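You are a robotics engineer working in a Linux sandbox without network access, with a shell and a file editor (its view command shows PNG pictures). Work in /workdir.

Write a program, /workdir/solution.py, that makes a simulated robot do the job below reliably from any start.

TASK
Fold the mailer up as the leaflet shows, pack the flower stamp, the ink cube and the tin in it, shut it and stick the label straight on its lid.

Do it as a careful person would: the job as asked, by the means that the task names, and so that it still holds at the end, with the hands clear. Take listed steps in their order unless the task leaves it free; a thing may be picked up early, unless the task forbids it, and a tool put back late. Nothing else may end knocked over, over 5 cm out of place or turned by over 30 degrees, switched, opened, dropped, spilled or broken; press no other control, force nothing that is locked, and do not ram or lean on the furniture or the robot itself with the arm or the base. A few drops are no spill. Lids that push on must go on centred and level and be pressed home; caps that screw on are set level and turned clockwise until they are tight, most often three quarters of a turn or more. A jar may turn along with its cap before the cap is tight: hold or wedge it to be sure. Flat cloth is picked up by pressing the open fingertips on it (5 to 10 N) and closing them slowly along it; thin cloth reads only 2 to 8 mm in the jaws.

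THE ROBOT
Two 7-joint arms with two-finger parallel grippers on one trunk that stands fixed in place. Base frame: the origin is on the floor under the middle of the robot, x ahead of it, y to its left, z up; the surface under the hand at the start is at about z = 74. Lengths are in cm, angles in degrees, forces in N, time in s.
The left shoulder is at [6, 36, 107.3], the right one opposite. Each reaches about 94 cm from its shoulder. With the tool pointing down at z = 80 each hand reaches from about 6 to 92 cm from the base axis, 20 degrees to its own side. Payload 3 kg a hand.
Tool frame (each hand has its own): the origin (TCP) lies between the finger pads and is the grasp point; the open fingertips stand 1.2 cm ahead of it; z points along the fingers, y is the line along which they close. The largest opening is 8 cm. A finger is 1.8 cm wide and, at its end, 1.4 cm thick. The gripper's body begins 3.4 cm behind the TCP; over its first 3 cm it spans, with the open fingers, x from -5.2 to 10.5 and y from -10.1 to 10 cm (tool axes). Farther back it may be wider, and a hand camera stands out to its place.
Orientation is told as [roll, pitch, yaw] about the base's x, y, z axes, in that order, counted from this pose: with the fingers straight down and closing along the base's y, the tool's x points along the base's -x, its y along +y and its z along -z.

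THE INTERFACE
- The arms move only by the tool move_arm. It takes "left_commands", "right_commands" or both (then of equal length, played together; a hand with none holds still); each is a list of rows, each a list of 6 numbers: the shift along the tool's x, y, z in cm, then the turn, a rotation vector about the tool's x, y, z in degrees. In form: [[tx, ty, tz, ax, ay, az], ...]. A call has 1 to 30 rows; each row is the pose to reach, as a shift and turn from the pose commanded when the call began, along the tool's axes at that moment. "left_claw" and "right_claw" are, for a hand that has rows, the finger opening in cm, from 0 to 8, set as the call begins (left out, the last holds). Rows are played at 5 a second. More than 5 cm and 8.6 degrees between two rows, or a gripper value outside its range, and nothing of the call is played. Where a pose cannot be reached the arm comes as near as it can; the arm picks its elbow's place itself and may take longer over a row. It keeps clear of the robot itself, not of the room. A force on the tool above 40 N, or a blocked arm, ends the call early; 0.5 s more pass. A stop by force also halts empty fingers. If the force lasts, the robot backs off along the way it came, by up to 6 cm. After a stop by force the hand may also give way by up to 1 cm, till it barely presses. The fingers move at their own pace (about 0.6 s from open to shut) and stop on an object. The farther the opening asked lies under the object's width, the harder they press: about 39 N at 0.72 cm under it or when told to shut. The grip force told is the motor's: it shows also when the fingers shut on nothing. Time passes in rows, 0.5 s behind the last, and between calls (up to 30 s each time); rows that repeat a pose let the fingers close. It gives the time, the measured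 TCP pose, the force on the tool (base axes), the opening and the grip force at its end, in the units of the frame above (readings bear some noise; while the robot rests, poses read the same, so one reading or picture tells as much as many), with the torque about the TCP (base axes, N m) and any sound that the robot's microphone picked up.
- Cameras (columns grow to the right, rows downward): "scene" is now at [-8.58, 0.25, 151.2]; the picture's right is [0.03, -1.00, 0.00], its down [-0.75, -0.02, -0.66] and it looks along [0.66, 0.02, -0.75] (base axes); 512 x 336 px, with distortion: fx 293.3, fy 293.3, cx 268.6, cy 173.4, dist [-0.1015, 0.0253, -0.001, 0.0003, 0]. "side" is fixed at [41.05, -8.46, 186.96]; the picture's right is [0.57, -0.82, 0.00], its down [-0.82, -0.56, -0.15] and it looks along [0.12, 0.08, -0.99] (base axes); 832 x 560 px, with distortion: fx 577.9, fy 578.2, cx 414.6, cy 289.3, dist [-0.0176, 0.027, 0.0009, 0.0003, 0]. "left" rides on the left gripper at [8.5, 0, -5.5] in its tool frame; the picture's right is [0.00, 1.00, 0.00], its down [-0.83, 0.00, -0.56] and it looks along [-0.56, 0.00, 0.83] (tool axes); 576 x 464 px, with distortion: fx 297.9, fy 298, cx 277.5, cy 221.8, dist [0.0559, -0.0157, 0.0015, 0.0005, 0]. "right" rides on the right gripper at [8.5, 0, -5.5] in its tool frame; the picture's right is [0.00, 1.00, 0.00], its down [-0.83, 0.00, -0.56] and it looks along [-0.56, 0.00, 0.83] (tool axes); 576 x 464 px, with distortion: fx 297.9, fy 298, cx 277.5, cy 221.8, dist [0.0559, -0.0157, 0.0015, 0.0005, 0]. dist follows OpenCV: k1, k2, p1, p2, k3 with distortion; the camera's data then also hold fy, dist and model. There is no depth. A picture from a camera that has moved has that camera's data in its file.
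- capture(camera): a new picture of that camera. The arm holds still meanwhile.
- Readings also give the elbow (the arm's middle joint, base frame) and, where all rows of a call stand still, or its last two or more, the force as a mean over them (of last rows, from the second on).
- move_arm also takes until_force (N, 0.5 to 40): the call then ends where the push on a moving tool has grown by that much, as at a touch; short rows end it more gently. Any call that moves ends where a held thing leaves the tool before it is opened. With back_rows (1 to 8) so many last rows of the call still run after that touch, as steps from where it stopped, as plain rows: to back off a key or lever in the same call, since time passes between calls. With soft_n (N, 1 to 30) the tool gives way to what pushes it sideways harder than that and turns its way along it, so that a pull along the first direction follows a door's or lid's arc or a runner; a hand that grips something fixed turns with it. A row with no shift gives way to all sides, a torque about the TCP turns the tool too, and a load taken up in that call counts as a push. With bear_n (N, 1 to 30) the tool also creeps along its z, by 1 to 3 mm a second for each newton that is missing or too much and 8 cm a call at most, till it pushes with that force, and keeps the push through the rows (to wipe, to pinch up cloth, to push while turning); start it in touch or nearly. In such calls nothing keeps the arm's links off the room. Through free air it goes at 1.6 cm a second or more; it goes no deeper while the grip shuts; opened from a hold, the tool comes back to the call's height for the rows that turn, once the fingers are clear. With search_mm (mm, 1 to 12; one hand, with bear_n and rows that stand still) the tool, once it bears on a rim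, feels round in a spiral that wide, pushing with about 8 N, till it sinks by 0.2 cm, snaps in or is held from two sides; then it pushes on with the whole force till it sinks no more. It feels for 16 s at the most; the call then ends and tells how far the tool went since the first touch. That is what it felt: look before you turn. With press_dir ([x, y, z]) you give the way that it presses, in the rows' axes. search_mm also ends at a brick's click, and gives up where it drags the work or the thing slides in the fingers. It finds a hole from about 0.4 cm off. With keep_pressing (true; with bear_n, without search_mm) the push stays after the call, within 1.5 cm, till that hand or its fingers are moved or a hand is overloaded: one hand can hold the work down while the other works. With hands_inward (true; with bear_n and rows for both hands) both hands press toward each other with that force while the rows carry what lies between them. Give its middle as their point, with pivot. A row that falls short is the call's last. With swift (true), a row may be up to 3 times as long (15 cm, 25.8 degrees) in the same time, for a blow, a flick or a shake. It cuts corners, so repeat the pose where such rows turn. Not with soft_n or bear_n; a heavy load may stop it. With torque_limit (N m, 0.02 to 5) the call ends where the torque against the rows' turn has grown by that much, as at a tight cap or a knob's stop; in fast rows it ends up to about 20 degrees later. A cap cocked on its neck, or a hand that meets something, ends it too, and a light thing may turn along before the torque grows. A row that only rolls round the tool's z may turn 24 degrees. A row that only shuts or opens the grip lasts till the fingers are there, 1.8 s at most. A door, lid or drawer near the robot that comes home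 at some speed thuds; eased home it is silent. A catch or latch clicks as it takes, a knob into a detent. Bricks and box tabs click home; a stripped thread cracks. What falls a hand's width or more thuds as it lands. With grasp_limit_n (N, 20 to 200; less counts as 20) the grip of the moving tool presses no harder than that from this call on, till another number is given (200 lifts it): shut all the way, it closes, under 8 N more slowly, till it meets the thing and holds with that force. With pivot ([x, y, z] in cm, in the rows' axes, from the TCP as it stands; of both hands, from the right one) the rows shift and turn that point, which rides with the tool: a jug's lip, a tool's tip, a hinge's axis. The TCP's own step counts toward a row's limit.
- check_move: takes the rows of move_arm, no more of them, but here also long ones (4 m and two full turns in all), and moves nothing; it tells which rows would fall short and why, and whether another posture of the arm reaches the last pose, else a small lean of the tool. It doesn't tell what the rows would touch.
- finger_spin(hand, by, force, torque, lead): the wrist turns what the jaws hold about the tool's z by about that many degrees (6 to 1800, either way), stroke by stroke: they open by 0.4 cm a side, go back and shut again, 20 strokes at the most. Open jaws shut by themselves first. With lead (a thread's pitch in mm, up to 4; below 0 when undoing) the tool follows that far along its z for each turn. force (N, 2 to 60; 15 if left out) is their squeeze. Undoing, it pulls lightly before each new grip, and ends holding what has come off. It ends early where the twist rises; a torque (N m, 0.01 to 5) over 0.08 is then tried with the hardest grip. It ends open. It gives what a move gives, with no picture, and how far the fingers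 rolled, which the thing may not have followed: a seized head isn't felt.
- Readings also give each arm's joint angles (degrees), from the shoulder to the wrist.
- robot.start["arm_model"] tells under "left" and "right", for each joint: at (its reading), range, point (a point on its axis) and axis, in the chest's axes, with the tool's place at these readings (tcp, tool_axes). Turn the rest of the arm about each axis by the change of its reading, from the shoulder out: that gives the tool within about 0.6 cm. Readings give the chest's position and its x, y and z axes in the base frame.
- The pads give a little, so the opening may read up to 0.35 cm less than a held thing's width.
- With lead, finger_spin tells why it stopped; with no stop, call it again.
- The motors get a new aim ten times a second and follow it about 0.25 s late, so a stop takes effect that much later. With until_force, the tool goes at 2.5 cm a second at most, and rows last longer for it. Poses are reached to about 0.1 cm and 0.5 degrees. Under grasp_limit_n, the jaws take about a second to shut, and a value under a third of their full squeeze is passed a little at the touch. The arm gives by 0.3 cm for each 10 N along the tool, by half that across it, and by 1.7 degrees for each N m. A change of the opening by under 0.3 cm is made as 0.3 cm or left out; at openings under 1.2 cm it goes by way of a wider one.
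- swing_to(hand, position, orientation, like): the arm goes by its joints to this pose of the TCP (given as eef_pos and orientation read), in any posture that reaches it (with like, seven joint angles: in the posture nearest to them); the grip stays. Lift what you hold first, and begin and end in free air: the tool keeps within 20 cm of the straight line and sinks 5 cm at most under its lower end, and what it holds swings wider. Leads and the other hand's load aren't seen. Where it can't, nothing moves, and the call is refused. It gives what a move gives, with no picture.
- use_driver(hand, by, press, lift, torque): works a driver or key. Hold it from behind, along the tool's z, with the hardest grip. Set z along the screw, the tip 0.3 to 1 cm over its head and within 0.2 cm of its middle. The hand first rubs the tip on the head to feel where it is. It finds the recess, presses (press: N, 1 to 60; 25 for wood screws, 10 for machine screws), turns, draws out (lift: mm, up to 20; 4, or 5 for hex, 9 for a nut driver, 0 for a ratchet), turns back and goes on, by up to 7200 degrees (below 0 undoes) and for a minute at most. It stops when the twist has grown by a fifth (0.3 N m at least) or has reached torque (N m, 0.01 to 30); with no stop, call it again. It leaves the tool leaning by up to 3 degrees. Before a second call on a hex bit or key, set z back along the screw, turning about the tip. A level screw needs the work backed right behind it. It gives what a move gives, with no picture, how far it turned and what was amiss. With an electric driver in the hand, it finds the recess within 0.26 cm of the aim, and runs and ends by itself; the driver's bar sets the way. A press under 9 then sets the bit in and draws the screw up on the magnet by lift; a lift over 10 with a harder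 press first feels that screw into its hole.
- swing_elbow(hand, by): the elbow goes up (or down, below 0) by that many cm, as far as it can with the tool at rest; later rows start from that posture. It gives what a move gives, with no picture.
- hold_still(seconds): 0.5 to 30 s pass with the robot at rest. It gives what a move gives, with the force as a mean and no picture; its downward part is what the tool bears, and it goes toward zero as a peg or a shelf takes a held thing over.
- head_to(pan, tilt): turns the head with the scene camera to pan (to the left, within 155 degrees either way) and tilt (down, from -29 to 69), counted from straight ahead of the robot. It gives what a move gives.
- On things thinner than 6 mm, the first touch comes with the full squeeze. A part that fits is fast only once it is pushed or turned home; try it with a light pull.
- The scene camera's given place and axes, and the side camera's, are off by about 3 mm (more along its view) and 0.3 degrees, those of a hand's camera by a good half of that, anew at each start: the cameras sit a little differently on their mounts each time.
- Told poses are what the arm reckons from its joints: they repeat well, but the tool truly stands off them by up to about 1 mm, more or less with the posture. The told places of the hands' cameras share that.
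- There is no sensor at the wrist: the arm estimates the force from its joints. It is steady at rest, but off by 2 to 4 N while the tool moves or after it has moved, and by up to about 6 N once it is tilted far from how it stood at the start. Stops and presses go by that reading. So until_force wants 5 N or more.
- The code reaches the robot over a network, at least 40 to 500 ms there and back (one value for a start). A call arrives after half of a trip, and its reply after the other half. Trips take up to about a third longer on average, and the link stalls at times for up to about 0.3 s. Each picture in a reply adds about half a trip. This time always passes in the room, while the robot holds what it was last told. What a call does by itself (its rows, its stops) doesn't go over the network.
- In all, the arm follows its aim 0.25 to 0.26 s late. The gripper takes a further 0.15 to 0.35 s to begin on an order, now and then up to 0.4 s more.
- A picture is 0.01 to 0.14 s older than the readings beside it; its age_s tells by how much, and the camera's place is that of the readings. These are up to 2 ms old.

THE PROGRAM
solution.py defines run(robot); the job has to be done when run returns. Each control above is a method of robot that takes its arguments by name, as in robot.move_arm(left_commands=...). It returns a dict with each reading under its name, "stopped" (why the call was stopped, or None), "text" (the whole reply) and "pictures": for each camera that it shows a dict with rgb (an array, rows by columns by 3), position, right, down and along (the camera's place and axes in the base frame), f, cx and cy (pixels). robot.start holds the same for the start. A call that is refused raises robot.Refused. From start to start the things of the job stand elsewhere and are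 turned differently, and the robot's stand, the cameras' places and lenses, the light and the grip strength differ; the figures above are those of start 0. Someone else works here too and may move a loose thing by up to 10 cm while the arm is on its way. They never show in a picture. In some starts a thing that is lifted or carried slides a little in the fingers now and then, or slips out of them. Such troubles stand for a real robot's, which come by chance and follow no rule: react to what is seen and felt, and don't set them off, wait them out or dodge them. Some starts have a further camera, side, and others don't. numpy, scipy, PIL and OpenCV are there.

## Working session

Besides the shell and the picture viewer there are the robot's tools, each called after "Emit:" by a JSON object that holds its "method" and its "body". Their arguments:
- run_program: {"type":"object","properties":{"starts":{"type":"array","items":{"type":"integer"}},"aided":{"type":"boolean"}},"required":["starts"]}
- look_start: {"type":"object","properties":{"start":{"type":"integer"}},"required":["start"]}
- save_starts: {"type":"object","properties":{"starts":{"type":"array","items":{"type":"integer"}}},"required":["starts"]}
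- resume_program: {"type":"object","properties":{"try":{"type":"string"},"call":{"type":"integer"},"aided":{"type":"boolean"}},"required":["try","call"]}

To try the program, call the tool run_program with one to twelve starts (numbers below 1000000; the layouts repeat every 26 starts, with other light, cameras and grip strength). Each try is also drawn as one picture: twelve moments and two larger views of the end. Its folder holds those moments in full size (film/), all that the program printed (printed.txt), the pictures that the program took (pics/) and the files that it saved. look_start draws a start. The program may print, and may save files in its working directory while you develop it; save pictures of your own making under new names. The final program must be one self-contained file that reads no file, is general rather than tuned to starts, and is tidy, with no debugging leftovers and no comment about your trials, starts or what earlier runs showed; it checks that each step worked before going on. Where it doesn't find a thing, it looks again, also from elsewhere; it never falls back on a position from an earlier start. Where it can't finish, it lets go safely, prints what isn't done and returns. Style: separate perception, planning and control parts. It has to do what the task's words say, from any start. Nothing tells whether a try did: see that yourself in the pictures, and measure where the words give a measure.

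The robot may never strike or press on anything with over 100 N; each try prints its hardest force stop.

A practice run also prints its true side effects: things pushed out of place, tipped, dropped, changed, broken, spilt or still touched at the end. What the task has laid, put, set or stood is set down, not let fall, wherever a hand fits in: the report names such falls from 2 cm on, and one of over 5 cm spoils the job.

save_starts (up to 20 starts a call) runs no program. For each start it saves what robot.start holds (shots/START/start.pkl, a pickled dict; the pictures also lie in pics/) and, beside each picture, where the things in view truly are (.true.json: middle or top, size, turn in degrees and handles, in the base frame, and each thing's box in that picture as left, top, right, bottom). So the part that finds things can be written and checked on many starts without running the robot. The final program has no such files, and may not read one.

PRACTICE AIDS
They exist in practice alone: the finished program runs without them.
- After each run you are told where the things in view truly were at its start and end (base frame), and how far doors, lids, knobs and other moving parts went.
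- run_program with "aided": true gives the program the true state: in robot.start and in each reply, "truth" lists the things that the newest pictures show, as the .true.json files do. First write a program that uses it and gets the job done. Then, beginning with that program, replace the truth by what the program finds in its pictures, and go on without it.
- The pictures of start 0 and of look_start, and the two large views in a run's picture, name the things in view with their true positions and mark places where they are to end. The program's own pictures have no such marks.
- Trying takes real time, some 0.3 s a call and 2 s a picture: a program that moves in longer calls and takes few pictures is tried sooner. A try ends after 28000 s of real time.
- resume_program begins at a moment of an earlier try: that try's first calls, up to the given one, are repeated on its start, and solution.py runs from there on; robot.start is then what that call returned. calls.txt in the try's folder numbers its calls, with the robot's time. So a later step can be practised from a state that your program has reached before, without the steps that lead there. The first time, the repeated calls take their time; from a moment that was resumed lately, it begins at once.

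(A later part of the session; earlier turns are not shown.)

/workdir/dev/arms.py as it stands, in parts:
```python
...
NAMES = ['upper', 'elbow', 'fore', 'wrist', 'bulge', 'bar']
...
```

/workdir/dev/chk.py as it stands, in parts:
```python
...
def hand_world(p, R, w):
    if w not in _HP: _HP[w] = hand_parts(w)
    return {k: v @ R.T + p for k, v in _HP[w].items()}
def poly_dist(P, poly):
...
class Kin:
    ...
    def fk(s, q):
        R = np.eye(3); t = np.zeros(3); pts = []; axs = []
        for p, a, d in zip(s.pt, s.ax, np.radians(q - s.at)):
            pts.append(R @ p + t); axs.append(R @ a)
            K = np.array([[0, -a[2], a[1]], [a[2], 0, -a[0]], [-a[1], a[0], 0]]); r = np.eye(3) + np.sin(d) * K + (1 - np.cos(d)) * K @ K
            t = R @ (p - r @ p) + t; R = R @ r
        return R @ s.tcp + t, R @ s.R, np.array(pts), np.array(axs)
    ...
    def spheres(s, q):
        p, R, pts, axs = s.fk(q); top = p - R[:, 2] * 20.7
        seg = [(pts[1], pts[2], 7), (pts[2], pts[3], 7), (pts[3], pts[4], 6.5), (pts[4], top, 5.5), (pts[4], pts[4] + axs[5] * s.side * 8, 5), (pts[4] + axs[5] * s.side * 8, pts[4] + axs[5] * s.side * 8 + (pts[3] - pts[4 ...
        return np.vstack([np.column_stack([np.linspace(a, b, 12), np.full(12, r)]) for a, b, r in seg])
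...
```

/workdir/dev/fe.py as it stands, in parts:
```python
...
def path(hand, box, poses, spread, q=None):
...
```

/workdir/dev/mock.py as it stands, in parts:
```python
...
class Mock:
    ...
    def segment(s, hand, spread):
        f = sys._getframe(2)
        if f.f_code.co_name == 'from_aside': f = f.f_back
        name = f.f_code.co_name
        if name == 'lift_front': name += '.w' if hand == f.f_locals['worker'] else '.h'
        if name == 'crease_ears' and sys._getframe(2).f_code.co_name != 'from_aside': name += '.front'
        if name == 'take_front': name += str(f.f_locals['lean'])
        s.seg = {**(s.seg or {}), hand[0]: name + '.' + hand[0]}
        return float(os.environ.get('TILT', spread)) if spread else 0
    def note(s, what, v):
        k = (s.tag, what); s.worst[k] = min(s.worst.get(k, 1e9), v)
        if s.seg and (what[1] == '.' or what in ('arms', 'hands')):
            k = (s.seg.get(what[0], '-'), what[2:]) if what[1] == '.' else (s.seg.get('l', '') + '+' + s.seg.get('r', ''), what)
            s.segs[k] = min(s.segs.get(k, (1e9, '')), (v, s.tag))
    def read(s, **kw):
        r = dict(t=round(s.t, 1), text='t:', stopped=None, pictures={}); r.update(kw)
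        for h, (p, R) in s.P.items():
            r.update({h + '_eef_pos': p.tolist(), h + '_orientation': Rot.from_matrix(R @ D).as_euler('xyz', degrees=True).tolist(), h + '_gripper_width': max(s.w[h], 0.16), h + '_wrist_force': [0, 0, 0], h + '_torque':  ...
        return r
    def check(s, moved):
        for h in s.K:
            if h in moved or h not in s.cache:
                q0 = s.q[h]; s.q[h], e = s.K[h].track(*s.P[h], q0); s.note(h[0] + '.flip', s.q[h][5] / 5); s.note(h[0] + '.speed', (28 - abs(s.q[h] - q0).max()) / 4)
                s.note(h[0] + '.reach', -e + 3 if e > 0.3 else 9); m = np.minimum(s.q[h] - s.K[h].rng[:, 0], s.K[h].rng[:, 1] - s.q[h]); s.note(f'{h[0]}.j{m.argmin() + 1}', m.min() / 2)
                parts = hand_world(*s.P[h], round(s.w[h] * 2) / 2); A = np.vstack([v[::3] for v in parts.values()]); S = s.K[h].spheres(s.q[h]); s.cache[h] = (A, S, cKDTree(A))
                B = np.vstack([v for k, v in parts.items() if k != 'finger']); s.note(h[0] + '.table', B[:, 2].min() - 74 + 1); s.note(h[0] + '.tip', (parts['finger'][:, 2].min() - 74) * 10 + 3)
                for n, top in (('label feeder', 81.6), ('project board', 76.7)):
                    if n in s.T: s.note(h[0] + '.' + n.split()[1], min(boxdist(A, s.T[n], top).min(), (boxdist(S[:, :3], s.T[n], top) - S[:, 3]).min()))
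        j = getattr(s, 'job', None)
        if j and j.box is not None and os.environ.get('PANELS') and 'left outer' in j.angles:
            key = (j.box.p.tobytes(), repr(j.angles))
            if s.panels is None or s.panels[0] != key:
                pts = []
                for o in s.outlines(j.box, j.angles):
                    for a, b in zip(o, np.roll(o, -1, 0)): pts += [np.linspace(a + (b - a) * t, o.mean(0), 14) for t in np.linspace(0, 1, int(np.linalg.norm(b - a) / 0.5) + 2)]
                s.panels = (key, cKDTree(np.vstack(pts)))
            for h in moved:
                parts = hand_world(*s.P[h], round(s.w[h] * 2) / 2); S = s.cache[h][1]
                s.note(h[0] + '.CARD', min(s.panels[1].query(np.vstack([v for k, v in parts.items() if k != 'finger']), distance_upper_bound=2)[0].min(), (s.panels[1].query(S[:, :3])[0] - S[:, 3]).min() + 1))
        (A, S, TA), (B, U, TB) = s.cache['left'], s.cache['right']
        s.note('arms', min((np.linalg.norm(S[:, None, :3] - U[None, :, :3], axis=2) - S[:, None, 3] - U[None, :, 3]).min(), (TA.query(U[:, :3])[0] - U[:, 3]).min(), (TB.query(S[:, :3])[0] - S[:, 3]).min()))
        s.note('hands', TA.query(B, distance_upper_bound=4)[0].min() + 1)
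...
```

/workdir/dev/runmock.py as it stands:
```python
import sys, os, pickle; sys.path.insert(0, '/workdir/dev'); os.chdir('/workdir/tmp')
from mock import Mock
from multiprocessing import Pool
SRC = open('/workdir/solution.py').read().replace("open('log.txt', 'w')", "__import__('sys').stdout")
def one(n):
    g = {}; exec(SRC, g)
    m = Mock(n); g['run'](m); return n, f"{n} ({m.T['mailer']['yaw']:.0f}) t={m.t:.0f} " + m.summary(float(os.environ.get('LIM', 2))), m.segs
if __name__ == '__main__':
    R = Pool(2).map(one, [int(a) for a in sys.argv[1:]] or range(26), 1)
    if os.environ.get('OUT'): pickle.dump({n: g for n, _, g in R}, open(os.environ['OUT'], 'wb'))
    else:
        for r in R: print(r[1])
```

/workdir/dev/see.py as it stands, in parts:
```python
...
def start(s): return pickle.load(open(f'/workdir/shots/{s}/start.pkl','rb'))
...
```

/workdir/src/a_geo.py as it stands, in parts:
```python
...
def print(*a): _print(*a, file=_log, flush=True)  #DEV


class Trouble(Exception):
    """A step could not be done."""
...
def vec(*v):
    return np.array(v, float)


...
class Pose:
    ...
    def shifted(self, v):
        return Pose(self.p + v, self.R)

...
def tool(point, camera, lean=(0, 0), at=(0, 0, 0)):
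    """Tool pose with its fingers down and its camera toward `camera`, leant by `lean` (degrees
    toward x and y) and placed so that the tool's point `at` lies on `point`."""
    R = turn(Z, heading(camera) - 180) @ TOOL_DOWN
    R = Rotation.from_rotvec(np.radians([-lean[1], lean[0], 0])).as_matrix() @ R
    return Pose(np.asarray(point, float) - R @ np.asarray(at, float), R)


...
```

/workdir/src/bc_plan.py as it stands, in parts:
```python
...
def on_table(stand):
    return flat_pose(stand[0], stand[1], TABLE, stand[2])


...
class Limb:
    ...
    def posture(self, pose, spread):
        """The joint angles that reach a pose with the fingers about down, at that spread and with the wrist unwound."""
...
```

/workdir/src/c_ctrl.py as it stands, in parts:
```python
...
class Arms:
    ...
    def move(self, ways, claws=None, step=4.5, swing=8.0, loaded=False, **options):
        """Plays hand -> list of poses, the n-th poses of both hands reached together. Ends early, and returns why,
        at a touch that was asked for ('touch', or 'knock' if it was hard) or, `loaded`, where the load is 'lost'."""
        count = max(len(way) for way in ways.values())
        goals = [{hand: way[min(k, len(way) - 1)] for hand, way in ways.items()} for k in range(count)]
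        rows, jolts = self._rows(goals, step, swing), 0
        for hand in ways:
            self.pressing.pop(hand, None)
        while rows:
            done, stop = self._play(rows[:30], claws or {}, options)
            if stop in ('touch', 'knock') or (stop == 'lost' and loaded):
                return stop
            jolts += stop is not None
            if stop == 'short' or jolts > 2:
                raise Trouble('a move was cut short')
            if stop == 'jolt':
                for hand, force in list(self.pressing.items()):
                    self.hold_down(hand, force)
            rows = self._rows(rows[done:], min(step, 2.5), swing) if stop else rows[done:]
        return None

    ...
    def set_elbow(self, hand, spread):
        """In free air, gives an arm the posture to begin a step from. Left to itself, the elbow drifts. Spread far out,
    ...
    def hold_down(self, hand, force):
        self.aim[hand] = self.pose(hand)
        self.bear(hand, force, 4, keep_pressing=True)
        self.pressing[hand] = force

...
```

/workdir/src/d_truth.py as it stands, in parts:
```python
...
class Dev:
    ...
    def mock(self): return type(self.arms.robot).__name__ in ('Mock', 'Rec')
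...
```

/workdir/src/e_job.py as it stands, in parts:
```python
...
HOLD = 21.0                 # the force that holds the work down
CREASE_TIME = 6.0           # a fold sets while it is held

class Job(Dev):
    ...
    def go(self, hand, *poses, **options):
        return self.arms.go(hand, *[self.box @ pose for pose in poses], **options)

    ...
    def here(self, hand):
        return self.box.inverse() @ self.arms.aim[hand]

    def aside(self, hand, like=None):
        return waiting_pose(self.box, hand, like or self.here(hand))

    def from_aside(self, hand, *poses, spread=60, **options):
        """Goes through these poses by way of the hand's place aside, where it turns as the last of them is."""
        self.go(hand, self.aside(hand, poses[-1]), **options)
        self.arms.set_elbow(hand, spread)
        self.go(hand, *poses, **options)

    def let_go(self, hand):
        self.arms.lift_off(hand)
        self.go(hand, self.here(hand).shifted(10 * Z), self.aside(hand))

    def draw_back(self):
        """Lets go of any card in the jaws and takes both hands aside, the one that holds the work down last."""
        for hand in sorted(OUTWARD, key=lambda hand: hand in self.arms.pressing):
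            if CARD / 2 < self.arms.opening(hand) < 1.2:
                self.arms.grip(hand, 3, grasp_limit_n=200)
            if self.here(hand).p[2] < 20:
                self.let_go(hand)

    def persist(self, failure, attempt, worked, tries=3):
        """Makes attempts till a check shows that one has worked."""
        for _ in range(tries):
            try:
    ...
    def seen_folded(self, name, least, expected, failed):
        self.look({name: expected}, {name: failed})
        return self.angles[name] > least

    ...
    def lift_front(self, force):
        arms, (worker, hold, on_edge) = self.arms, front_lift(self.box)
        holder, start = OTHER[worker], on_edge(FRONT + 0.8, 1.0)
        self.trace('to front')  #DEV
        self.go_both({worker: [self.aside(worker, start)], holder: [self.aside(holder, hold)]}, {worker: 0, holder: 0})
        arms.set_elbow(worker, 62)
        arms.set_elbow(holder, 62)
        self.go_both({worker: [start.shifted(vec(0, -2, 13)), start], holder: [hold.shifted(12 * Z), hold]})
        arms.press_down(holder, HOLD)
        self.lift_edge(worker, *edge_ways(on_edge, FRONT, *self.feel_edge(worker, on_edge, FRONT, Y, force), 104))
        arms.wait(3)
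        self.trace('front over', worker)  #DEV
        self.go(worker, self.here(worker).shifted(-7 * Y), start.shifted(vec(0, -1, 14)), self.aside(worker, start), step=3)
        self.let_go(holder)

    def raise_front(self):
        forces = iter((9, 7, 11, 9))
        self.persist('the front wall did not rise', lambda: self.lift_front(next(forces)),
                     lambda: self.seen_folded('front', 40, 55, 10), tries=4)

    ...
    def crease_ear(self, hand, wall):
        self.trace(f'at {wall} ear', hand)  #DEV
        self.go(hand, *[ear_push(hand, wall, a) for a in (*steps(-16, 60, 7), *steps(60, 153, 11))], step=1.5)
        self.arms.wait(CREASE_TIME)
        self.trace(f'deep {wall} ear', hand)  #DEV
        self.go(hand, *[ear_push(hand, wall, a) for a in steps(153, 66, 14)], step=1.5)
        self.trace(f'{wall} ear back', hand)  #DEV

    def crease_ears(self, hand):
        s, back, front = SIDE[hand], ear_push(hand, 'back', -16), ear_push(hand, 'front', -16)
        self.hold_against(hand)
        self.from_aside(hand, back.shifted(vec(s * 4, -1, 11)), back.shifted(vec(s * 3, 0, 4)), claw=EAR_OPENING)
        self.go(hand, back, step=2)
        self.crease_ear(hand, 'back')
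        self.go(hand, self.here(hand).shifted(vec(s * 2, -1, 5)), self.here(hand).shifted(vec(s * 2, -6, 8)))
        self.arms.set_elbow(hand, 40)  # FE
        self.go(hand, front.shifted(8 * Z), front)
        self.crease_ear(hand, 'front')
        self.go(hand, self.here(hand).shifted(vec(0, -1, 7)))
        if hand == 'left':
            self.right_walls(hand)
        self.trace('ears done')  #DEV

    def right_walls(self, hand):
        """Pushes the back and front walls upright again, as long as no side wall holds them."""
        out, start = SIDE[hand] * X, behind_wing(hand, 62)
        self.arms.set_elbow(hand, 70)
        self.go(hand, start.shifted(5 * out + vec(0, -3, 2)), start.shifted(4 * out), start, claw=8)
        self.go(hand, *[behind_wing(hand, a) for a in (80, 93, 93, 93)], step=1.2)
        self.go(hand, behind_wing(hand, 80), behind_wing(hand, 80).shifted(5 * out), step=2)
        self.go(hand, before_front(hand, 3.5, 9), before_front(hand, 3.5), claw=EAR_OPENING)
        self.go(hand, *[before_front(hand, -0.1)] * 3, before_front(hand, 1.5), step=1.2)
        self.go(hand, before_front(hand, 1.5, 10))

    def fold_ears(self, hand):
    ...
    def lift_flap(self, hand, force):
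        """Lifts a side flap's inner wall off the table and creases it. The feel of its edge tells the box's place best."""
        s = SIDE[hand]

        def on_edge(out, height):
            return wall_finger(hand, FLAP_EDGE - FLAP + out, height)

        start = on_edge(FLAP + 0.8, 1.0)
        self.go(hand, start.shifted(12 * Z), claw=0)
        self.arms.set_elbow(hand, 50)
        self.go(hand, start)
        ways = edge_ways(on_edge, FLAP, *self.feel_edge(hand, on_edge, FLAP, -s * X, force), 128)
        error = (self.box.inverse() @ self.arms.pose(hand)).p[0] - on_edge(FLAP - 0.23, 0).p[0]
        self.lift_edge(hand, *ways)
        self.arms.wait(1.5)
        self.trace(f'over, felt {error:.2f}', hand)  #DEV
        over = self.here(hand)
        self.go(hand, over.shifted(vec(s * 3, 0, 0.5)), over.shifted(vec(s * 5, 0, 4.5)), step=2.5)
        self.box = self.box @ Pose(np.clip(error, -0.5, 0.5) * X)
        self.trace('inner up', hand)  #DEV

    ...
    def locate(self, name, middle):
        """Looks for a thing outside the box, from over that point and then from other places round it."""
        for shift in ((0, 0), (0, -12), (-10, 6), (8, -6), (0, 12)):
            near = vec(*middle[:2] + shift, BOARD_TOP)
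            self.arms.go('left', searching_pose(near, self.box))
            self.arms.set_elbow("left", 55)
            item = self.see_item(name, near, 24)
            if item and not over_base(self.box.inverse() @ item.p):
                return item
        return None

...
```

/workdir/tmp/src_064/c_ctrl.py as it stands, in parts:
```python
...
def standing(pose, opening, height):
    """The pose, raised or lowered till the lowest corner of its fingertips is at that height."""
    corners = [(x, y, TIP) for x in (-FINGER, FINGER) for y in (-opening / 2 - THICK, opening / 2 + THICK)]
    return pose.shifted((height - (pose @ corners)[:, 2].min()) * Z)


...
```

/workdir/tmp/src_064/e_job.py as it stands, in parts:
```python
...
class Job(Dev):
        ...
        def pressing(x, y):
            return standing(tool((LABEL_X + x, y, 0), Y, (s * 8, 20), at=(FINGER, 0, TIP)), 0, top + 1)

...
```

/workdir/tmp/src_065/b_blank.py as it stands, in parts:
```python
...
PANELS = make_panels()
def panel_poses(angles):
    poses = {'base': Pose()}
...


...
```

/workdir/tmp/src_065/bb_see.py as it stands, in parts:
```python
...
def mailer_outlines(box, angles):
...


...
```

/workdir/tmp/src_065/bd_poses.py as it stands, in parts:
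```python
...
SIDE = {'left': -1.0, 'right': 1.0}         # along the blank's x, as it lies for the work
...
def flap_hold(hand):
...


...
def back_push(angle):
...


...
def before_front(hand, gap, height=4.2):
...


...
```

```bash
cd /workdir && W=200 ./L2 065 65 "== fold_wing" | sed -E 's/ q=.*//; s/ (Lt|Rt|Ri|Li)=[0-9]+//g' | grep -v "off " | head -24; grep -o "^[0-9]* [a-z ]*:.*tuck=[-0-9]*" runs/065_start65/log.txt | sed -E 's/:.*tuck/ tuck/' | tr '\n' ';' | cut -c1-600; ls runs/065_start65/film runs/065_start65/*.pkl | tail -8
```

```text
== fold_wing('right') call 304
   elbow l [ 34 -15 -38 150 -13  42 -74] [ 34 -14 -38 150 -13  42 -73] [-0.01 -0.02 -0.01]
657 wall held: (39.4,9.1,0.1 -96 0) lid=-8 Lw=-4 | l p=[-8.39 -3.79  7.82] F=[ 1.9 -2.6 21.7] w=0.0
657 to wing: (39.4,9.1,0.1 -96 0) lid=-8 Lw=-4 | r p=[28.05 11.55 22.01] F=[-0.2 -1.   0.2] w=4.03 H=22
677 wing 155: (39.3,9.0,0.1 -97 0) lid=-5 tuck=-15 Rw=159 | r p=[ 4.67  3.89 13.43] F=[ 0.7 -1.1 -1.3] w=0.0 H=20
686 wing done: (39.3,9.1,0.1 -96 0) tuck=-15 Lw=-7 Rw=94 | r p=[27.9  11.56 21.96] F=[-0.1 -0.9  0.8] w=0.0
   mismatch [0.116, 0.117]
   look 34 err [0.02 0.3 ] -0.5 B=99/89 lid=-18/-2 Rw=99/94
== fold_wing('left') call 321
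   elbow r [ 74 -11 -54 144 -14  43 -37] [ 74 -11 -54 144 -14  43 -37] [-0.03  0.06 -0.03]
704 wall held: (39.3,9.1,0.1 -96 0) lid=-2 Rw=94 | r p=[ 8.38 -4.03  7.87] F=[-0.5 -1.5 20. ] w=0.0
704 to wing: (39.3,9.1,0.1 -96 0) lid=-2 Rw=94 | l p=[-17.58   1.75  28.06] F=[0.8 0.2 0. ] w=7.99 H=20
724 wing 155: (39.4,9.0,0.1 -97 0) lid=-4 tuck=-15 Lw=164 Rw=93 | l p=[-4.61  4.18 13.39] F=[ 2.1 -0.2 -0.4] w=0.0 H=20
733 wing done: (39.4,8.9,0.1 -97 0) tuck=-15 Lw=96 Rw=93 | l p=[-29.76   5.02  22.05] F=[ 1.  -0.3  1.2] w=0.0
   mismatch [0.129, 0.129]
   look 37 err [-0.03  0.24] 0.5 B=100/89 Lw=98/96 lid=-17/-0
== shut_lid call 338
749 wall held: (39.4,8.9,0.1 -97 0) Rw=93 | r p=[ 8.27 -3.83  7.85] F=[ 2.5 -0.  20.4] w=0.0
749 to lid: (39.4,8.9,0.1 -97 0) Rw=93 | l p=[-17.65   1.93  28.06] F=[0.2 0.5 1.2] w=7.96 H=20
756 lid 27: (39.4,8.9,0.1 -97 0) lid=28 tuck=-7 Lw=96 Rw=93 | l p=[-3.22 -0.36 21.73] F=[-0.1  2.3  0.8] w=0.0 H=20
758 on edge: (39.4,8.9,0.1 -97 0) lid=26 tuck=-7 Rw=93 | l p=[-3.22 -1.22 23.12] F=[0.3 1.3 1.1] w=0.0 H=20
762 creased: (39.4,8.9,0.1 -97 0) lid=63 tuck=-98 Lw=96 Rw=111 | l p=[-3.24 -1.46 17.39] F=[1.5 1.1 1.8] w=0.0 H=22
   >> 765.6 c348 ['stopped in row 16 (left hand):  40 N ; ']
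   >> 768.6 c350 ['stopped in row 5 (left hand):  49 N ; ']
402 wall taken tuck=-15;418 wall held tuck=-15;645 slid tuck=-15;686 wing done tuck=-15;733 wing done tuck=-15;758 on edge tuck=-7;762 creased tuck=-98;
04_191s.png
05_279s.png
06_397s.png
07_480s.png
08_560s.png
09_634s.png
10_726s.png
11_783s.png
```

```bash
cd /workdir && W=200 ./L2 065 65 "== raise_back" | sed -E 's/ (Lt|Rt|Ri|Li)=[0-9]+//g; s/ F=\[.*q=/ /; s/ f~[0-9]+//; s/ b~[0-9]+//' | grep -vE "off |squeeze|mism" | sed -n 1,36p | cut -c1-150; for s in 64 68 26 27 30 35 71; do echo $s $(grep -o "tuck=[-0-9]*" runs/065_start$s/log.txt | head -5); done; grep -l "tuck=-[0-9]" runs/0[56]*/log.txt | wc -l;  grep -o "tuck=-[0-9]*" runs/0[56]*/log.txt | sort -u | head -20 | tr '\n' ' '
```

```text
== raise_back call 58
129 pinched: (39.6,6.9,0.7 -88 4) F=86 B=2 | r p=[ 4.97 -5.89  5.73] [ 29  22  27 145  50   0 -87]
133 placed: (41.5,6.7,0.1 -90 0) | r p=[ 5.08 -5.89  4.7 ] [ 29  25  26 142  49   0 -87]
145 pressed: (41.5,6.8,0.1 -90 0)
156 over: (49.8,6.7,5.5 -89 112) F=13 B=112 | r p=[ 5.07 13.21 14.7 ] [ 20  36  10  94  27  72 -68]
161 unpressed: (47.4,6.9,5.9 -90 84) F=33 B=84
164 down: (41.6,6.9,0.3 -91 2) F=87 B=50
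   look 12 err [-0.08  0.05] -0.2 B=51/50 F=38/87
== stand_walls call 77
   elbow l [-38 -15  39 149  14  43 -99] [ -4 -12   4 150   1  42 -90] [-0.03  0.01  0.08]
183 to deep front: (43.0,7.0,0.1 -89 0) F=42 B=51
200 deep front: (43.2,7.1,0.1 -89 0) F=146 B=51 Lfe=-10 Rfe=-10 | r p=[ 4.09 -7.2   4.12] [ 31  25  17 142  -5   5 -38]
   look 13 err [-0.08  0.15] 0.2 B=49/51 F=85/86
205 to deep back: (43.1,7.1,0.1 -89 0) F=86 B=51
216 B88: (43.1,7.1,0.1 -89 0) B=84 | r p=[2.9  7.91 5.47] [  21   60   18   70    9   91 -147]
225 deep back: (42.8,7.0,0.1 -90 0) F=85 B=144 lid=-12 Lbe=-7 Lw=-25 Rbe=-7 | r p=[2.98 2.46 4.19] [  34   33   10  119   -4   31 -134]
235 away: (42.2,6.6,0.1 -90 0) Lw=-11
   look 14 err [-0.05  0.04] 0.4 B=75/144
== fold_side('left') call 102
249 at back ear: (42.2,6.6,0.1 -90 0) Lw=-11 | l p=[-13.88   4.62   3.21] [  19   21    0  142   90   23 -159]
260 deep back ear: (42.2,6.6,0.1 -90 0) F=85 B=69 lid=-6 Lbe=149 | l p=[-2.27  2.1   4.14] [ 31  25  13 138  86  -2 -63]
263 back ear back: (42.2,6.6,0.1 -90 0) Lbe=88 | l p=[-10.17  -0.31   4.12] [  18   17    5  148   95   28 -132]
268 at front ear: (42.2,6.6,0.1 -90 0) F=85 Lbe=88 | l p=[-10.06  -6.49   4.04] [ 21  15  12 166   8  -9  62]
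279 deep front ear: (42.2,6.6,0.1 -90 0) F=77 B=69 Lfe=151 Lbe=88 | l p=[-2.09 -2.72  4.35] [ -8  25  38 151  -5   4  43]
281 front ear back: (42.2,6.6,0.1 -90 0) F=77 Lbe=88 | l p=[-7.5  -1.78  4.2 ] [  2  19  24 156  -4  -1  49]
297 ears done: (42.3,6.6,0.1 -90 0) F=86 Lbe=88
   look 15 err [-0.18  0.03] 0.4 B=76/69/88/89
313 edge beyond 0.30 floor 0.07: (42.3,6.6,0.1 -90 0) | l p=[-22.43  -0.92   1.21] [-114  -29  141  151   76   18  -44]
318 64: (42.3,6.6,0.1 -90 0) Lbe=88 | l p=[-18.76  -0.96   6.62] [-95 -18 123 157  52  19 -20]
320 behind: (42.3,6.6,0.1 -90 0) | l p=[-22.86  -0.96   2.11] [-115  -26  140  153   71   17  -41]
326 over, felt 0.09: (42.3,6.6,0.1 -90 0) Lo=4 Lbe=87 | l p=[-12.97  -1.     5.31] [-95 -22 131 152  55  20 -14]
328 inner up: (42.3,6.6,0.1 -90 0) Lbe=87 | l p=[-18.04  -1.04   9.72] [-77 -12 102 159  34  20  -6]
334 pinched: (42.3,6.6,0.1 -90 0) Lbe=87 | l p=[-15.21  -0.99   5.5 ] [-98 -20 132 154  53  19 -16]
340 88: (42.3,6.6,0.1 -90 0) Lo=86 Lt=-3 | l p=[-7.38 -1.   11.73] [-63 -30 105 145  26  41  18]
344 free: (42.3,6.6,0.1 -90 0) Lo=45 Lw=-4 | l p=[-17.44  -1.04  13.35] [-34  -8  52 159  56  31 -32]
350 raised 90: (42.3,6.6,0.1 -90 0) | l p=[-7.47 -0.95  7.8 ] [-27  19  52 150  85  21 -60]
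64 tuck=4 tuck=3 tuck=95 tuck=114 tuck=114
68 tuck=4 tuck=4 tuck=96 tuck=110 tuck=108
26
27
30
35
71
1
runs/065_start65/log.txt:tuck=-15 runs/065_start65/log.txt:tuck=-7 runs/065_start65/log.txt:tuck=-98 
```

```bash
cd /workdir && cat > tmp/t2.py <<'EOF'
import sys, os, pickle; sys.path.insert(0, '/workdir/dev'); os.chdir('/workdir/tmp')
from fe import *
from chk import poly_dist, hand_world
from arms import NAMES as NM
def check(tag, box, ang, Q, w):
    P = panel_poses(ang); O = mailer_outlines(box, ang); out = []
    for name, o in zip(PANELS, O):
        if name not in ('lid', 'tuck', 'left wing', 'right wing'): continue
        for h, q in Q.items():
            S = K[h].spheres(np.array(q, float)); d = [poly_dist(x[None, :3], o) - x[3] for x in S]
            if min(d) < 3: out.append(f'{name}|{h[0]}.{NM[np.argmin(d) // 12]} {min(d):.1f}')
            for k, pts in hand_world(*K[h].fk(np.array(q, float))[:2], w[h]).items():
                d = poly_dist(pts, o)
                if d < 1.5: out.append(f'{name}|{h[0]}.{k} {d:.1f}')
    print(tag, out)
for stand in ((42.8, 7, -90), (47, -5, -90), (43, -7, -102)):
  box = on_table(stand)
  for sp in (0, 60):
    for a in (110, 130, 148):
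        check((stand, sp, a), box, {'back': a, 'front': 85}, {'left': L['left'].posture(box @ flap_hold('left').shifted(-Z), sp), 'right': L['right'].posture(box @ back_push(a), sp)}, dict(left=5.5, right=0))
EOF
python3 tmp/t2.py; sed -n 1,68p src/b_blank.py
```

```text
((42.8, 7, -90), 0, 110) ['lid|l.bulge 2.7', 'lid|r.finger 0.7', 'lid|r.block 1.2', 'tuck|l.bulge -1.3', 'left wing|l.block 0.8', 'left wing|l.flange 1.3']
((42.8, 7, -90), 0, 130) ['lid|r.finger 0.7', 'left wing|l.body 1.5', 'left wing|l.block -0.1']
((42.8, 7, -90), 0, 148) ['lid|r.finger 0.8', 'left wing|l.block 0.3']
((42.8, 7, -90), 60, 110) ['lid|r.finger 0.7', 'lid|r.block 1.2', 'left wing|l.block 0.8', 'left wing|l.flange 1.3']
((42.8, 7, -90), 60, 130) ['lid|r.finger 0.7', 'left wing|l.body 1.5', 'left wing|l.block -0.1']
((42.8, 7, -90), 60, 148) ['lid|r.finger 0.8', 'left wing|l.block 0.3']
((47, -5, -90), 0, 110) ['lid|r.finger 0.7', 'lid|r.block 1.2', 'tuck|l.bulge 1.7', 'left wing|l.block 0.8', 'left wing|l.flange 1.3']
((47, -5, -90), 0, 130) ['lid|r.finger 0.7', 'tuck|l.bulge 2.7', 'left wing|l.body 1.5', 'left wing|l.block -0.1']
((47, -5, -90), 0, 148) ['lid|r.finger 0.7', 'left wing|l.block 0.3']
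((47, -5, -90), 60, 110) ['lid|r.finger 0.7', 'lid|r.block 1.2', 'left wing|l.block 0.8', 'left wing|l.flange 1.3']
((47, -5, -90), 60, 130) ['lid|r.finger 0.7', 'left wing|l.body 1.5', 'left wing|l.block -0.1']
((47, -5, -90), 60, 148) ['lid|r.finger 0.7', 'left wing|l.block 0.3']
((43, -7, -102), 0, 110) ['lid|r.finger 0.7', 'lid|r.block 1.2', 'tuck|l.bulge 1.0', 'left wing|l.block 0.8', 'left wing|l.flange 1.3']
((43, -7, -102), 0, 130) ['lid|r.finger 0.7', 'tuck|l.bulge 2.8', 'left wing|l.body 1.5', 'left wing|l.block -0.1']
((43, -7, -102), 0, 148) ['lid|r.finger 0.8', 'left wing|l.block 0.3']
((43, -7, -102), 60, 110) ['lid|r.finger 0.7', 'lid|r.block 1.2', 'left wing|l.block 0.8', 'left wing|l.flange 1.3']
((43, -7, -102), 60, 130) ['lid|r.finger 0.7', 'left wing|l.body 1.5', 'left wing|l.block -0.1']
((43, -7, -102), 60, 148) ['lid|r.finger 0.8', 'left wing|l.block 0.3']


# ---------------------------------------------------------------------------
# The blank. Its frame: origin under the middle of the base, x to the right, y toward the lid.
# ---------------------------------------------------------------------------

CARD = 0.15                 # thickness
DEPTH = 5.85                # from the middle to the front and back creases
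WIDTH = 8.58                # from the middle to the side creases
HEIGHT = 6.2
SIDE_TOP = 6.37             # the top of a finished side wall
FRONT = 6.12                # the front wall's height
TUCK = 5.76                 # the tuck flap's length
EAR_X, WING_X = 8.35, 7.74
FLAP_EDGE = 21.35
FRONT_CREASE, BACK_CREASE = vec(0, -DEPTH, CARD / 2), vec(0, DEPTH, CARD / 2)


def make_panels():
    """name -> (parent, point on the crease, axis of folding, outline on the flat blank)"""
    def mirrored(outline):
        return [(-x, y) for x, y in outline[::-1]]

    def whole(half):
        return half + mirrored(half)

    panels = {
        'base': (None, None, None, whole([(WIDTH, -DEPTH), (WIDTH, DEPTH)])),
        'front': ('base', (0, -DEPTH), (-1, 0),
                  whole([(0.5, -11.1), (0.95, -11.55), (1.05, -11.97), (EAR_X, -11.97), (EAR_X, -DEPTH)])),
        'back': ('base', (0, DEPTH), (1, 0), whole([(EAR_X, DEPTH), (EAR_X, 12.05)])),
        'lid': ('back', (0, 12.05), (1, 0), whole([(WING_X, 12.05), (WING_X, 23.51)])),
        'tuck': ('lid', (0, 23.51), (1, 0),
                 whole([(7.38, 23.51), (7.38, 26.9), (7.1, 28.05), (6.3, 28.95), (5.1, 29.27)]))}
    ear = [(EAR_X, 5.97), (13.5, 5.97), (13.8, 6.3), (13.8, 10.2), (11.2, 11.7), (EAR_X, 11.9)]
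    side = {
        'outer': ('base', WIDTH, [(WIDTH, -5.9), (14.8, -5.9), (14.8, 5.9), (WIDTH, 5.9)]),
        'top': ('outer', 14.8, [(14.8, -5.62), (15.27, -5.62), (15.27, 5.62), (14.8, 5.62)]),
        'inner': ('top', 15.27, [(15.27, -5.62), (21.35, -5.28), (21.35, 5.28), (15.27, 5.62)]),
        'front ear': ('front', EAR_X, [(x, -y) for x, y in ear[::-1]]),
        'back ear': ('back', EAR_X, ear),
        'wing': ('lid', WING_X, [(WING_X, 12.2), (9.0, 12.55), (10.5, 13.45), (12.0, 15.0), (13.2, 17.15),
                                 (13.2, 21.1), (WING_X, 23.05)])}
    for hand, sign in (('right', 1), ('left', -1)):
        for name, (parent, x, outline) in side.items():
            panels[f'{hand} {name}'] = (f'{hand} {parent}' if parent in side else parent, (sign * x, 0), (0, -sign),
                                        outline if sign > 0 else mirrored(outline))
    return panels


PANELS = make_panels()


def panel_poses(angles):
    poses = {'base': Pose()}
    for name, (parent, point, axis, _) in PANELS.items():
        if parent:
            poses[name] = poses[parent] @ Pose().turned(vec(*point, CARD / 2), vec(*axis, 0), angles.get(name, 0.0))
    return poses


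def panel_outlines(angles):
    return {name: pose @ [(x, y, CARD / 2) for x, y in PANELS[name][3]] for name, pose in panel_poses(angles).items()}


def on_panel(angles, name, x, y, inside=0.0):
    """Where a point of the flat blank, `inside` over a panel's middle plane, is with these folds."""
    return panel_poses(angles)[name] @ vec(x, y, CARD / 2 + inside)
```

```bash
cd /workdir && for s in 30 71 68; do echo "--- $s"; W=200 ./L2 065 $s "== clear_board" | sed '/== place_blank/q' | sed -E 's/ f~-?[0-9]+//; s/ b~-?[0-9]+//; s/   squeeze/ s/' | grep -vE "off |mism" | tr '\n' ';' | sed 's/; s /, /g; s/;/\n/g' | cut -c1-230; done
```

```text
--- 30
== clear_board call 10
== raise_front call 10
9 to front: (54.6,-9.7,0.1 -95 0) , -0.25 h0.02 z0.02 P0 Z0, 0.00 h0.03 z0.04 P3 Z0, 0.25 h0.02 z0.01 P8 Z3, 0.40 h0.04 z0.02 P9 Z3
32 edge beyond 0.05 floor 0.09: (54.7,-9.7,0.1 -95 0)  | l p=[ -5.06 -12.76   1.27] F=[-1.8 -9.3  2.3] w=0.0 H=20 q=[ 36  33   8 126 -13  20  52]
37 64: (55.0,-9.7,0.1 -96 0) F=11 | l p=[-5.24 -9.21  6.25] F=[-0.4 -0.2 -0.1] w=0.0 H=20 q=[ 25  29  16 127  -5  18  40]
39 behind: (55.0,-9.7,0.1 -96 0) F=11 | l p=[ -4.91 -13.28   2.19] F=[ 0.4 -0.5  0.1] w=0.0 H=21 q=[ 37  31   8 127 -13  21  52]
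46 front over: (55.3,-9.8,0.1 -97 0) F=11 | l p=[-5.33 -5.58  5.59] F=[ 0.4 -1.6  1.3] w=0.0 H=22 q=[ 14  34  25 125  -1  12  30]
   look 8 err [-0.12  0.09] 0.5 F=-75/11
   RETRY the front wall did not rise
54 to front: (55.2,-9.8,0.1 -97 0) , -0.25 h0.08 z0.08 P0 Z0, 0.00 h0.04 z0.00 P1 Z1, 0.25 h0.07 z0.04 P5 Z1, 0.40 h0.06 z0.01 P7 Z2
74 edge beyond 0.05 floor 0.15: (55.3,-9.8,0.1 -97 0) F=11 | l p=[ -5.08 -12.73   1.3 ] F=[-3.9 -8.7  1.5] w=0.0 H=21 q=[ 33  34  11 125 -17  21  52]
79 64: (55.3,-9.8,0.1 -97 0) F=67 | l p=[-5.17 -9.22  6.31] F=[-0.1 -2.9  1.1] w=0.0 H=21 q=[ 22  30  19 126  -9  19  41]
81 behind: (55.3,-9.8,0.1 -97 0) F=32 | l p=[ -5.03 -13.23   2.13] F=[-0.6 -0.6 -0.2] w=0.0 H=21 q=[ 33  32  11 127 -17  21  52]
88 front over: (55.3,-9.8,0.1 -97 0) F=107 | l p=[-5.34 -5.56  5.59] F=[-0.2 -2.1 -0.2] w=0.0 H=21 q=[ 11  36  27 123  -5  13  31]
   look 9 err [-0.12  0.14] 0.1 F=55/107
== place_blank call 46
--- 71
== clear_board call 10
   >> 28.0 c17 ['stopped in row 5 (left hand):  40 N 
 ']
   >> 31.2 c19 ['stopped in row 6 (left hand):  40 N 
 ']
34 board slid [1.3  3.57 0.  ]: (41.1,-3.2,0.1 -81 0)  | l p=[-32.28   8.07   2.12] F=[ 4.1 -2.3  9.1] w=6.01 H=20 q=[  4  19   2 156 -10   4   0]
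   look 8 err [ 0.22 -0.18] 0.5 
== raise_front call 27
40 to front: (41.1,-3.2,0.1 -81 0) , -0.25 h0.02 z0.01 P2 Z-0, 0.00 h0.04 z0.03 P2 Z0, 0.25 h0.04 z0.05 P7 Z1, 0.40 h0.02 z0.04 P10 Z2
65 edge beyond 0.05 floor 0.06: (41.1,-3.2,0.1 -81 0)  | r p=[  5.01 -12.73   1.28] F=[ 1.6 -7.8  2.6] w=0.0 H=20 q=[ 36  19   2 159 -38   1  66]
70 64: (41.4,-3.2,0.1 -80 0) F=4 | r p=[ 5.16 -9.24  6.19] F=[ 0.4  1.3 -1.2] w=0.0 H=20 q=[  3  12  32 162 -16   0  42]
72 behind: (41.4,-3.2,0.1 -80 0) F=4 | r p=[  4.99 -13.29   2.17] F=[ 0.6  3.2 -0.3] w=0.0 H=21 q=[ 29  17   7 160 -41   3  69]
80 front over: (41.4,-3.2,0.1 -80 0) F=4 | r p=[ 5.29 -5.6   5.57] F=[ 0.9  1.6 -0.4] w=0.0 H=20 q=[-10  22  36 158 -29  -4  43]
   look 10 err [ 0.22 -0.16] 0.6 F=3/4
   RETRY the front wall did not rise
89 to front: (41.3,-3.2,0.1 -80 0) , -0.25 h0.02 z0.00 P1 Z0, 0.00 h0.05 z0.04 P1 Z0, 0.25 h0.04 z0.00 P6 Z1, 0.40 h0.07 z-0.01 P8 Z1
110 edge beyond 0.05 floor 0.13: (41.4,-3.2,0.1 -79 0) F=4 | r p=[  5.06 -12.68   1.25] F=[ 1.7 -6.3  0.3] w=0.0 H=20 q=[-75 -29 139 153  78  19 -20]
115 64: (41.4,-3.2,0.1 -79 0) F=64 | r p=[ 5.12 -9.25  6.25] F=[ 0.6 -2.1 -1.1] w=0.0 H=20 q=[-77 -17 132 155  74  18 -26]
117 behind: (41.4,-3.2,0.1 -79 0) F=31 | r p=[  5.08 -13.31   2.12] F=[2.1 2.7 1.6] w=0.0 H=20 q=[-76 -25 140 155  75  16 -18]
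124 front over: (41.4,-3.2,0.1 -79 0) F=104 | r p=[ 5.39 -5.62  5.55] F=[-0.3 -2.2  1.6] w=0.0 H=20 q=[-89 -20 137 149  91  23 -47]
   look 11 err [ 0.2 -0.2] 0.1 F=56/104
== place_blank call 63
--- 68
== clear_board call 10
   >> 27.5 c17 ['stopped in row 6 (left hand):  40 N 
 ']
31 board slid [-2.44  2.91  0.  ]: (41.3,7.3,0.1 -102 0)  | l p=[-40.93  -8.25   2.11] F=[ 3.3  3.7 10.2] w=5.96 H=21 q=[ -15   19   -2  156    9    4 -128]
   look 8 err [0.15 0.11] 0.1 
== raise_front call 25
38 to front: (41.4,7.3,0.1 -102 0) , -0.25 h0.01 z-0.01 P1 Z-0, 0.00 h0.05 z-0.01 P6 Z1, 0.15 h0.09 z0.05 P7 Z0, 0.30 h0.07 z0.02 P10 Z3
62 edge beyond -0.05 floor 0.11: (41.5,7.3,0.1 -102 0)  | l p=[ -5.11 -12.9    1.26] F=[-2.7 -8.5  3.4] w=0.0 H=19 q=[ 26  19   1 160 -56   0  72]
67 64: (41.7,7.3,0.1 -103 0) F=58 | l p=[-5.21 -9.71  6.53] F=[ -4.5 -14.8  22.5] w=0.0 H=21 q=[-14  11  42 166 -24   1  39]
69 behind: (41.7,7.3,0.1 -103 0) F=27 | l p=[ -5.01 -13.35   2.12] F=[0.7 1.  0.5] w=0.0 H=22 q=[ 18  17   8 161 -63   2  78]
76 front over: (41.7,7.3,0.1 -103 0) F=103 | l p=[-5.33 -5.7   5.62] F=[ 0.2 -1.1  0.3] w=0.0 H=22 q=[-22  22  39 160 -38  -3  41]
   look 10 err [0.18 0.15] -0.1 F=56/103
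== place_blank call 43
```

```bash
cd /workdir && python3 - <<'EOF'
s = open('src/e_job.py').read()
def rep(a, b):
    global s
    assert s.count(a) == 1, (s.count(a), a)
    s = s.replace(a, b)
rep('''        self.go(hand, self.here(hand).shifted(vec(s * 2, -1, 5)), self.here(hand).shifted(vec(s * 2, -6, 8)))
        self.arms.set_elbow(hand, 40)  # FE
        self.go(hand, front.shifted(8 * Z), front)
        self.crease_ear(hand, 'front')
        self.go(hand, self.here(hand).shifted(vec(0, -1, 7)))
''', '''        self.go(hand, *[self.here(hand).shifted(vec(s * x, y, z)) for x, y, z in ((2, -1, 5), (2, -6, 8), (16, -6, 14))])
        self.from_aside(hand, front.shifted(vec(s * 8, 0, 11)), front.shifted(8 * Z), front, spread=0)
        self.crease_ear(hand, 'front')
        self.go(hand, self.here(hand).shifted(vec(0, -1, 7)), self.here(hand).shifted(vec(s * 14, -3, 13)), self.aside(hand))
''')
rep('''        self.arms.set_elbow(hand, 70)
        self.go(hand, start.shifted(5 * out + vec(0, -3, 2)), start.shifted(4 * out), start, claw=8)
''', '''        self.from_aside(hand, start.shifted(5 * out + vec(0, -3, 2)), start.shifted(4 * out), start, claw=8)
''')
rep("        self.go(hand, before_front(hand, 1.5, 10))\n", "        self.go(hand, before_front(hand, 1.5, 10), before_front(hand, 1.5, 14).shifted(14 * out), self.aside(hand))\n")
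rep('''        self.go(hand, start.shifted(12 * Z), claw=0)
        self.arms.set_elbow(hand, 50)
        self.go(hand, start)
''', '''        self.from_aside(hand, start.shifted(12 * Z), start, claw=0)
''')
rep("        self.arms.set_elbow(hand, 70)\n", "        self.arms.set_elbow(hand, SPREAD)\n")
rep("spread=60, **options", "spread=SPREAD, **options")
rep("set_elbow(worker, 62)", "set_elbow(worker, SPREAD)"); rep("set_elbow(holder, 62)", "set_elbow(holder, SPREAD)")
rep('set_elbow("left", 55)', "set_elbow('left', SPREAD - 5)")
rep("CREASE_TIME = 6.0 ", "SPREAD = 60.0               # degrees by which the elbows are swung outward for most steps\nCREASE_TIME = 6.0 ")
rep('''            if self.here(hand).p[2] < 20:
                self.let_go(hand)
''', '''            if self.here(hand).p[2] < 20:
                try:
                    self.let_go(hand)
                except Trouble:         # the way up is barred
                    self.go(hand, self.aside(hand))
''')
rep("iter((9, 7, 11, 9))", "iter((8, 7, 10, 7, 9))"); rep("self.seen_folded('front', 40, 55, 10), tries=4)", "self.seen_folded('front', 40, 55, 10), tries=5)")
open('src/e_job.py', 'w').write(s)
s = open('src/c_ctrl.py').read()
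rep('''            if stop in ('touch', 'knock') or (stop == 'lost' and loaded):
                return stop
            jolts += stop is not None
            if stop == 'short' or jolts > 2:
                raise Trouble('a move was cut short')
            if stop == 'jolt':
                for hand, force in list(self.pressing.items()):
                    self.hold_down(hand, force)
''', '''            if stop in ('jolt', 'knock'):       # an overload ends the other hand's push as well
                for hand, force in list(self.pressing.items()):
                    self.hold_down(hand, force)
            if stop in ('touch', 'knock') or (stop == 'lost' and loaded):
                return stop
            jolts += stop is not None
            if stop == 'short' or jolts > 2:
                raise Trouble('a move was cut short')
''')
open('src/c_ctrl.py', 'w').write(s)
s = open('src/bd_poses.py').read()
rep('''    s = SIDE[hand]
    return standing(tool((s * 17.0, -1.0, 0), s * X''', '''    """On the left the hand keeps off the lid's wing, on the right it keeps off the feeder."""
    s = SIDE[hand]
    return standing(tool((-18.5 if hand == 'left' else 17.0, -1.0, 0), s * X''')
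open('src/bd_poses.py', 'w').write(s)
s = open('dev/mock.py').read()
rep("'left outer' in j.angles:", "j.angles.get('back', 0) > 70:")
rep("        if name == 'crease_ears' and sys._getframe(2).f_code.co_name != 'from_aside': name += '.front'\n", "        if name == 'crease_ears' and spread == 0: name += '.front'\n")
rep("s.note(h[0] + '.flip', s.q[h][5] / 5)", "s.note(h[0] + '.flip', 3 + s.q[h][5] / 5)")
open('dev/mock.py', 'w').write(s)
EOF
./build all; OMP_NUM_THREADS=1 LIM=1.2 python3 dev/runmock.py | cut -c1-420;  PANELS=1 OMP_NUM_THREADS=1 LIM=1.0 python3 dev/runmock.py 0 13 | tr ';' '\n' | grep CARD | tr '\n' ';'
```

```text
0 (-125) t=822 laid:hands 1.0
1 (-19) t=822 to pinch:r.feeder 0.1; pinched:r.feeder -0.3; laid:hands 1.1
2 (-80) t=814 laid:hands 1.0
3 (-177) t=843 placed:l.board 0.5; away:l.board 0.7; at back ear:l.board 0.9; laid:hands 1.0
4 (-95) t=847 shut:r.j5 1.2; swung:r.j5 0.0; at label:r.j5 0.8; pinched:r.j5 0.9; laid:hands 1.0
5 (-13) t=836 away:l.board 1.0; at back ear:l.board 1.1; laid:hands 1.0
6 (-91) t=830 laid:hands 1.0
7 (-105) t=848 away:l.board 0.8; at back ear:l.board 0.9; back ear back:l.j4 0.5; front ear back:l.speed -3.8; laid:hands 1.1
8 (-72) t=838 ears done:l.board 1.0; free:l.board 0.8; swung:l.speed -0.6; laid:hands 1.1
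9 (-64) t=877 front ear back:l.speed 0.6; laid:hands 1.1
10 (-77) t=824 laid:hands 1.1
11 (-127) t=867 placed:l.board 0.5; away:l.board 0.9; at back ear:l.board 1.1; front ear back:l.speed 0.5; laid:hands 1.0
12 (138) t=835 to pinch:r.j7 0.1; pinched:r.j7 0.0; laid:hands 1.0
13 (-105) t=850 back ear back:l.j4 0.4; released:l.j4 1.0; slid:l.j4 0.9; back ear back:r.j4 0.0; back ear back:r.j7 0.3; at front ear:r.j7 1.0; wing 155:l.j4 0.9; laid:hands 1.1; drawn:l.j4 0.2
14 (-59) t=839 ears done:l.board 1.1; free:l.board 0.8; laid:hands 1.1
15 (-69) t=816 laid:hands 1.0
16 (-102) t=858 ears done:r.feeder 0.9; 64:r.feeder 0.8; laid:hands 1.1
17 (-147) t=834 laid:hands 1.1
18 (-96) t=876 front ear back:l.speed -3.9; laid:hands 1.1
19 (-81) t=867 away:r.feeder 0.3; away:l.board 0.8; at back ear:l.board 0.9; front ear back:l.speed -2.8; free:l.board 1.0; swung:r.j4 0.8; laid:hands 1.0
20 (-26) t=839 front ear back:l.speed -4.3; laid:hands 1.1
21 (-116) t=847 away:l.board 0.8; at back ear:l.board 1.1; front ear back:l.speed 0.1; laid:hands 1.1
22 (-118) t=841 free:l.board 0.9; laid:hands 1.0
23 (-90) t=877 front over:r.j7 0.4; ears done:l.board 1.1; free:l.board 0.8; laid:hands 1.1; drawn:l.j4 0.8
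24 (-32) t=866 to front:r.feeder 0.3; edge beyond 0.05 floor 0.08:r.feeder 1.1; 64:r.feeder 0.4; behind:r.feeder 1.1; front over:r.feeder 0.2; away:l.board 1.2; ears done:l.board 0.7; free:l.board 0.4; laid:hands 1.1
25 (-84) t=815 free:l.board 0.9; laid:hands 1.0
0 (-125) t=822 away:l.CARD 0.5; at back ear:l.CARD 0.0; deep back ear:l.CARD 0.0; at front ear:l.CARD 0.5; free:l.CARD 0.0; raised 90:l.CARD 0.0; upright:l.CARD 0.0; down:l.CARD 0.0; rolled:l.CARD 0.0; pressed:l.CARD 0.0; rocked 6:l.CARD 0.0; rocked -6:l.CARD 0.0; squeezed:l.CARD 0.0; wall held:r.CARD 0.5; at back ear:r.CARD 0.0; deep back ear:r.CARD 0.0; at front ear:r.CARD 0.3; deep front ear:r.CARD 1.0; free:r.CARD 0.0; raised 90:r.CARD 0.0; upright:r.CARD 0.0; down:r.CARD 0.0; rolled:r.CARD 0.0; pressed:r.CARD 0.0; rocked 6:r.CARD 0.1; rocked -6:r.CARD 0.1; squeezed:r.CARD 0.1; beside:l.CARD 0.2; opened:l.CARD 0.9; to wing:r.CARD 0.0; wing 155:r.CARD 0.1; wing 155:l.CARD 0.1; to wing:l.CARD 0.0; on edge:l.CARD 0.6; creased:l.CARD 0.0; lower:r.CARD 0.1; on lid:r.CARD 0.0; lid 86:r.CARD 0.0; lid pressed:r.CARD 0.0;13 (-105) t=850 away:l.CARD 0.5; at back ear:l.CARD 0.0; deep back ear:l.CARD 0.0; at front ear:l.CARD 0.5; free:l.CARD 0.0; raised 90:l.CARD 0.0; upright:l.CARD 0.0; down:l.CARD 0.0; rolled:l.CARD 0.0; pressed:l.CARD 0.0; rocked 6:l.CARD 0.0; rocked -6:l.CARD 0.0; squeezed:l.CARD 0.0; wall held:r.CARD 0.5; at back ear:r.CARD 0.0; deep back ear:r.CARD 0.0; at front ear:r.CARD 0.3; deep front ear:r.CARD 1.0; free:r.CARD 0.0; raised 90:r.CARD 0.0; upright:r.CARD 0.0; down:r.CARD 0.0; rolled:r.CARD 0.0; pressed:r.CARD 0.0; rocked 6:r.CARD 0.1; rocked -6:r.CARD 0.1; squeezed:r.CARD 0.1; wall taken:r.CARD 0.0; beside:l.CARD 0.2; opened:l.CARD 0.9; to wing:r.CARD 0.0; wing 155:r.CARD 0.1; wing 155:l.CARD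 0.1; to wing:l.CARD 0.0; on edge:l.CARD 0.6; creased:l.CARD 0.0; lower:r.CARD 0.1; on lid:r.CARD 0.0; lid 86:r.CARD 0.0; lid pressed:r.CARD 0.0;
```

```bash
cd /workdir && cp -r src tmp/src_067
```

```text
(no output)
```

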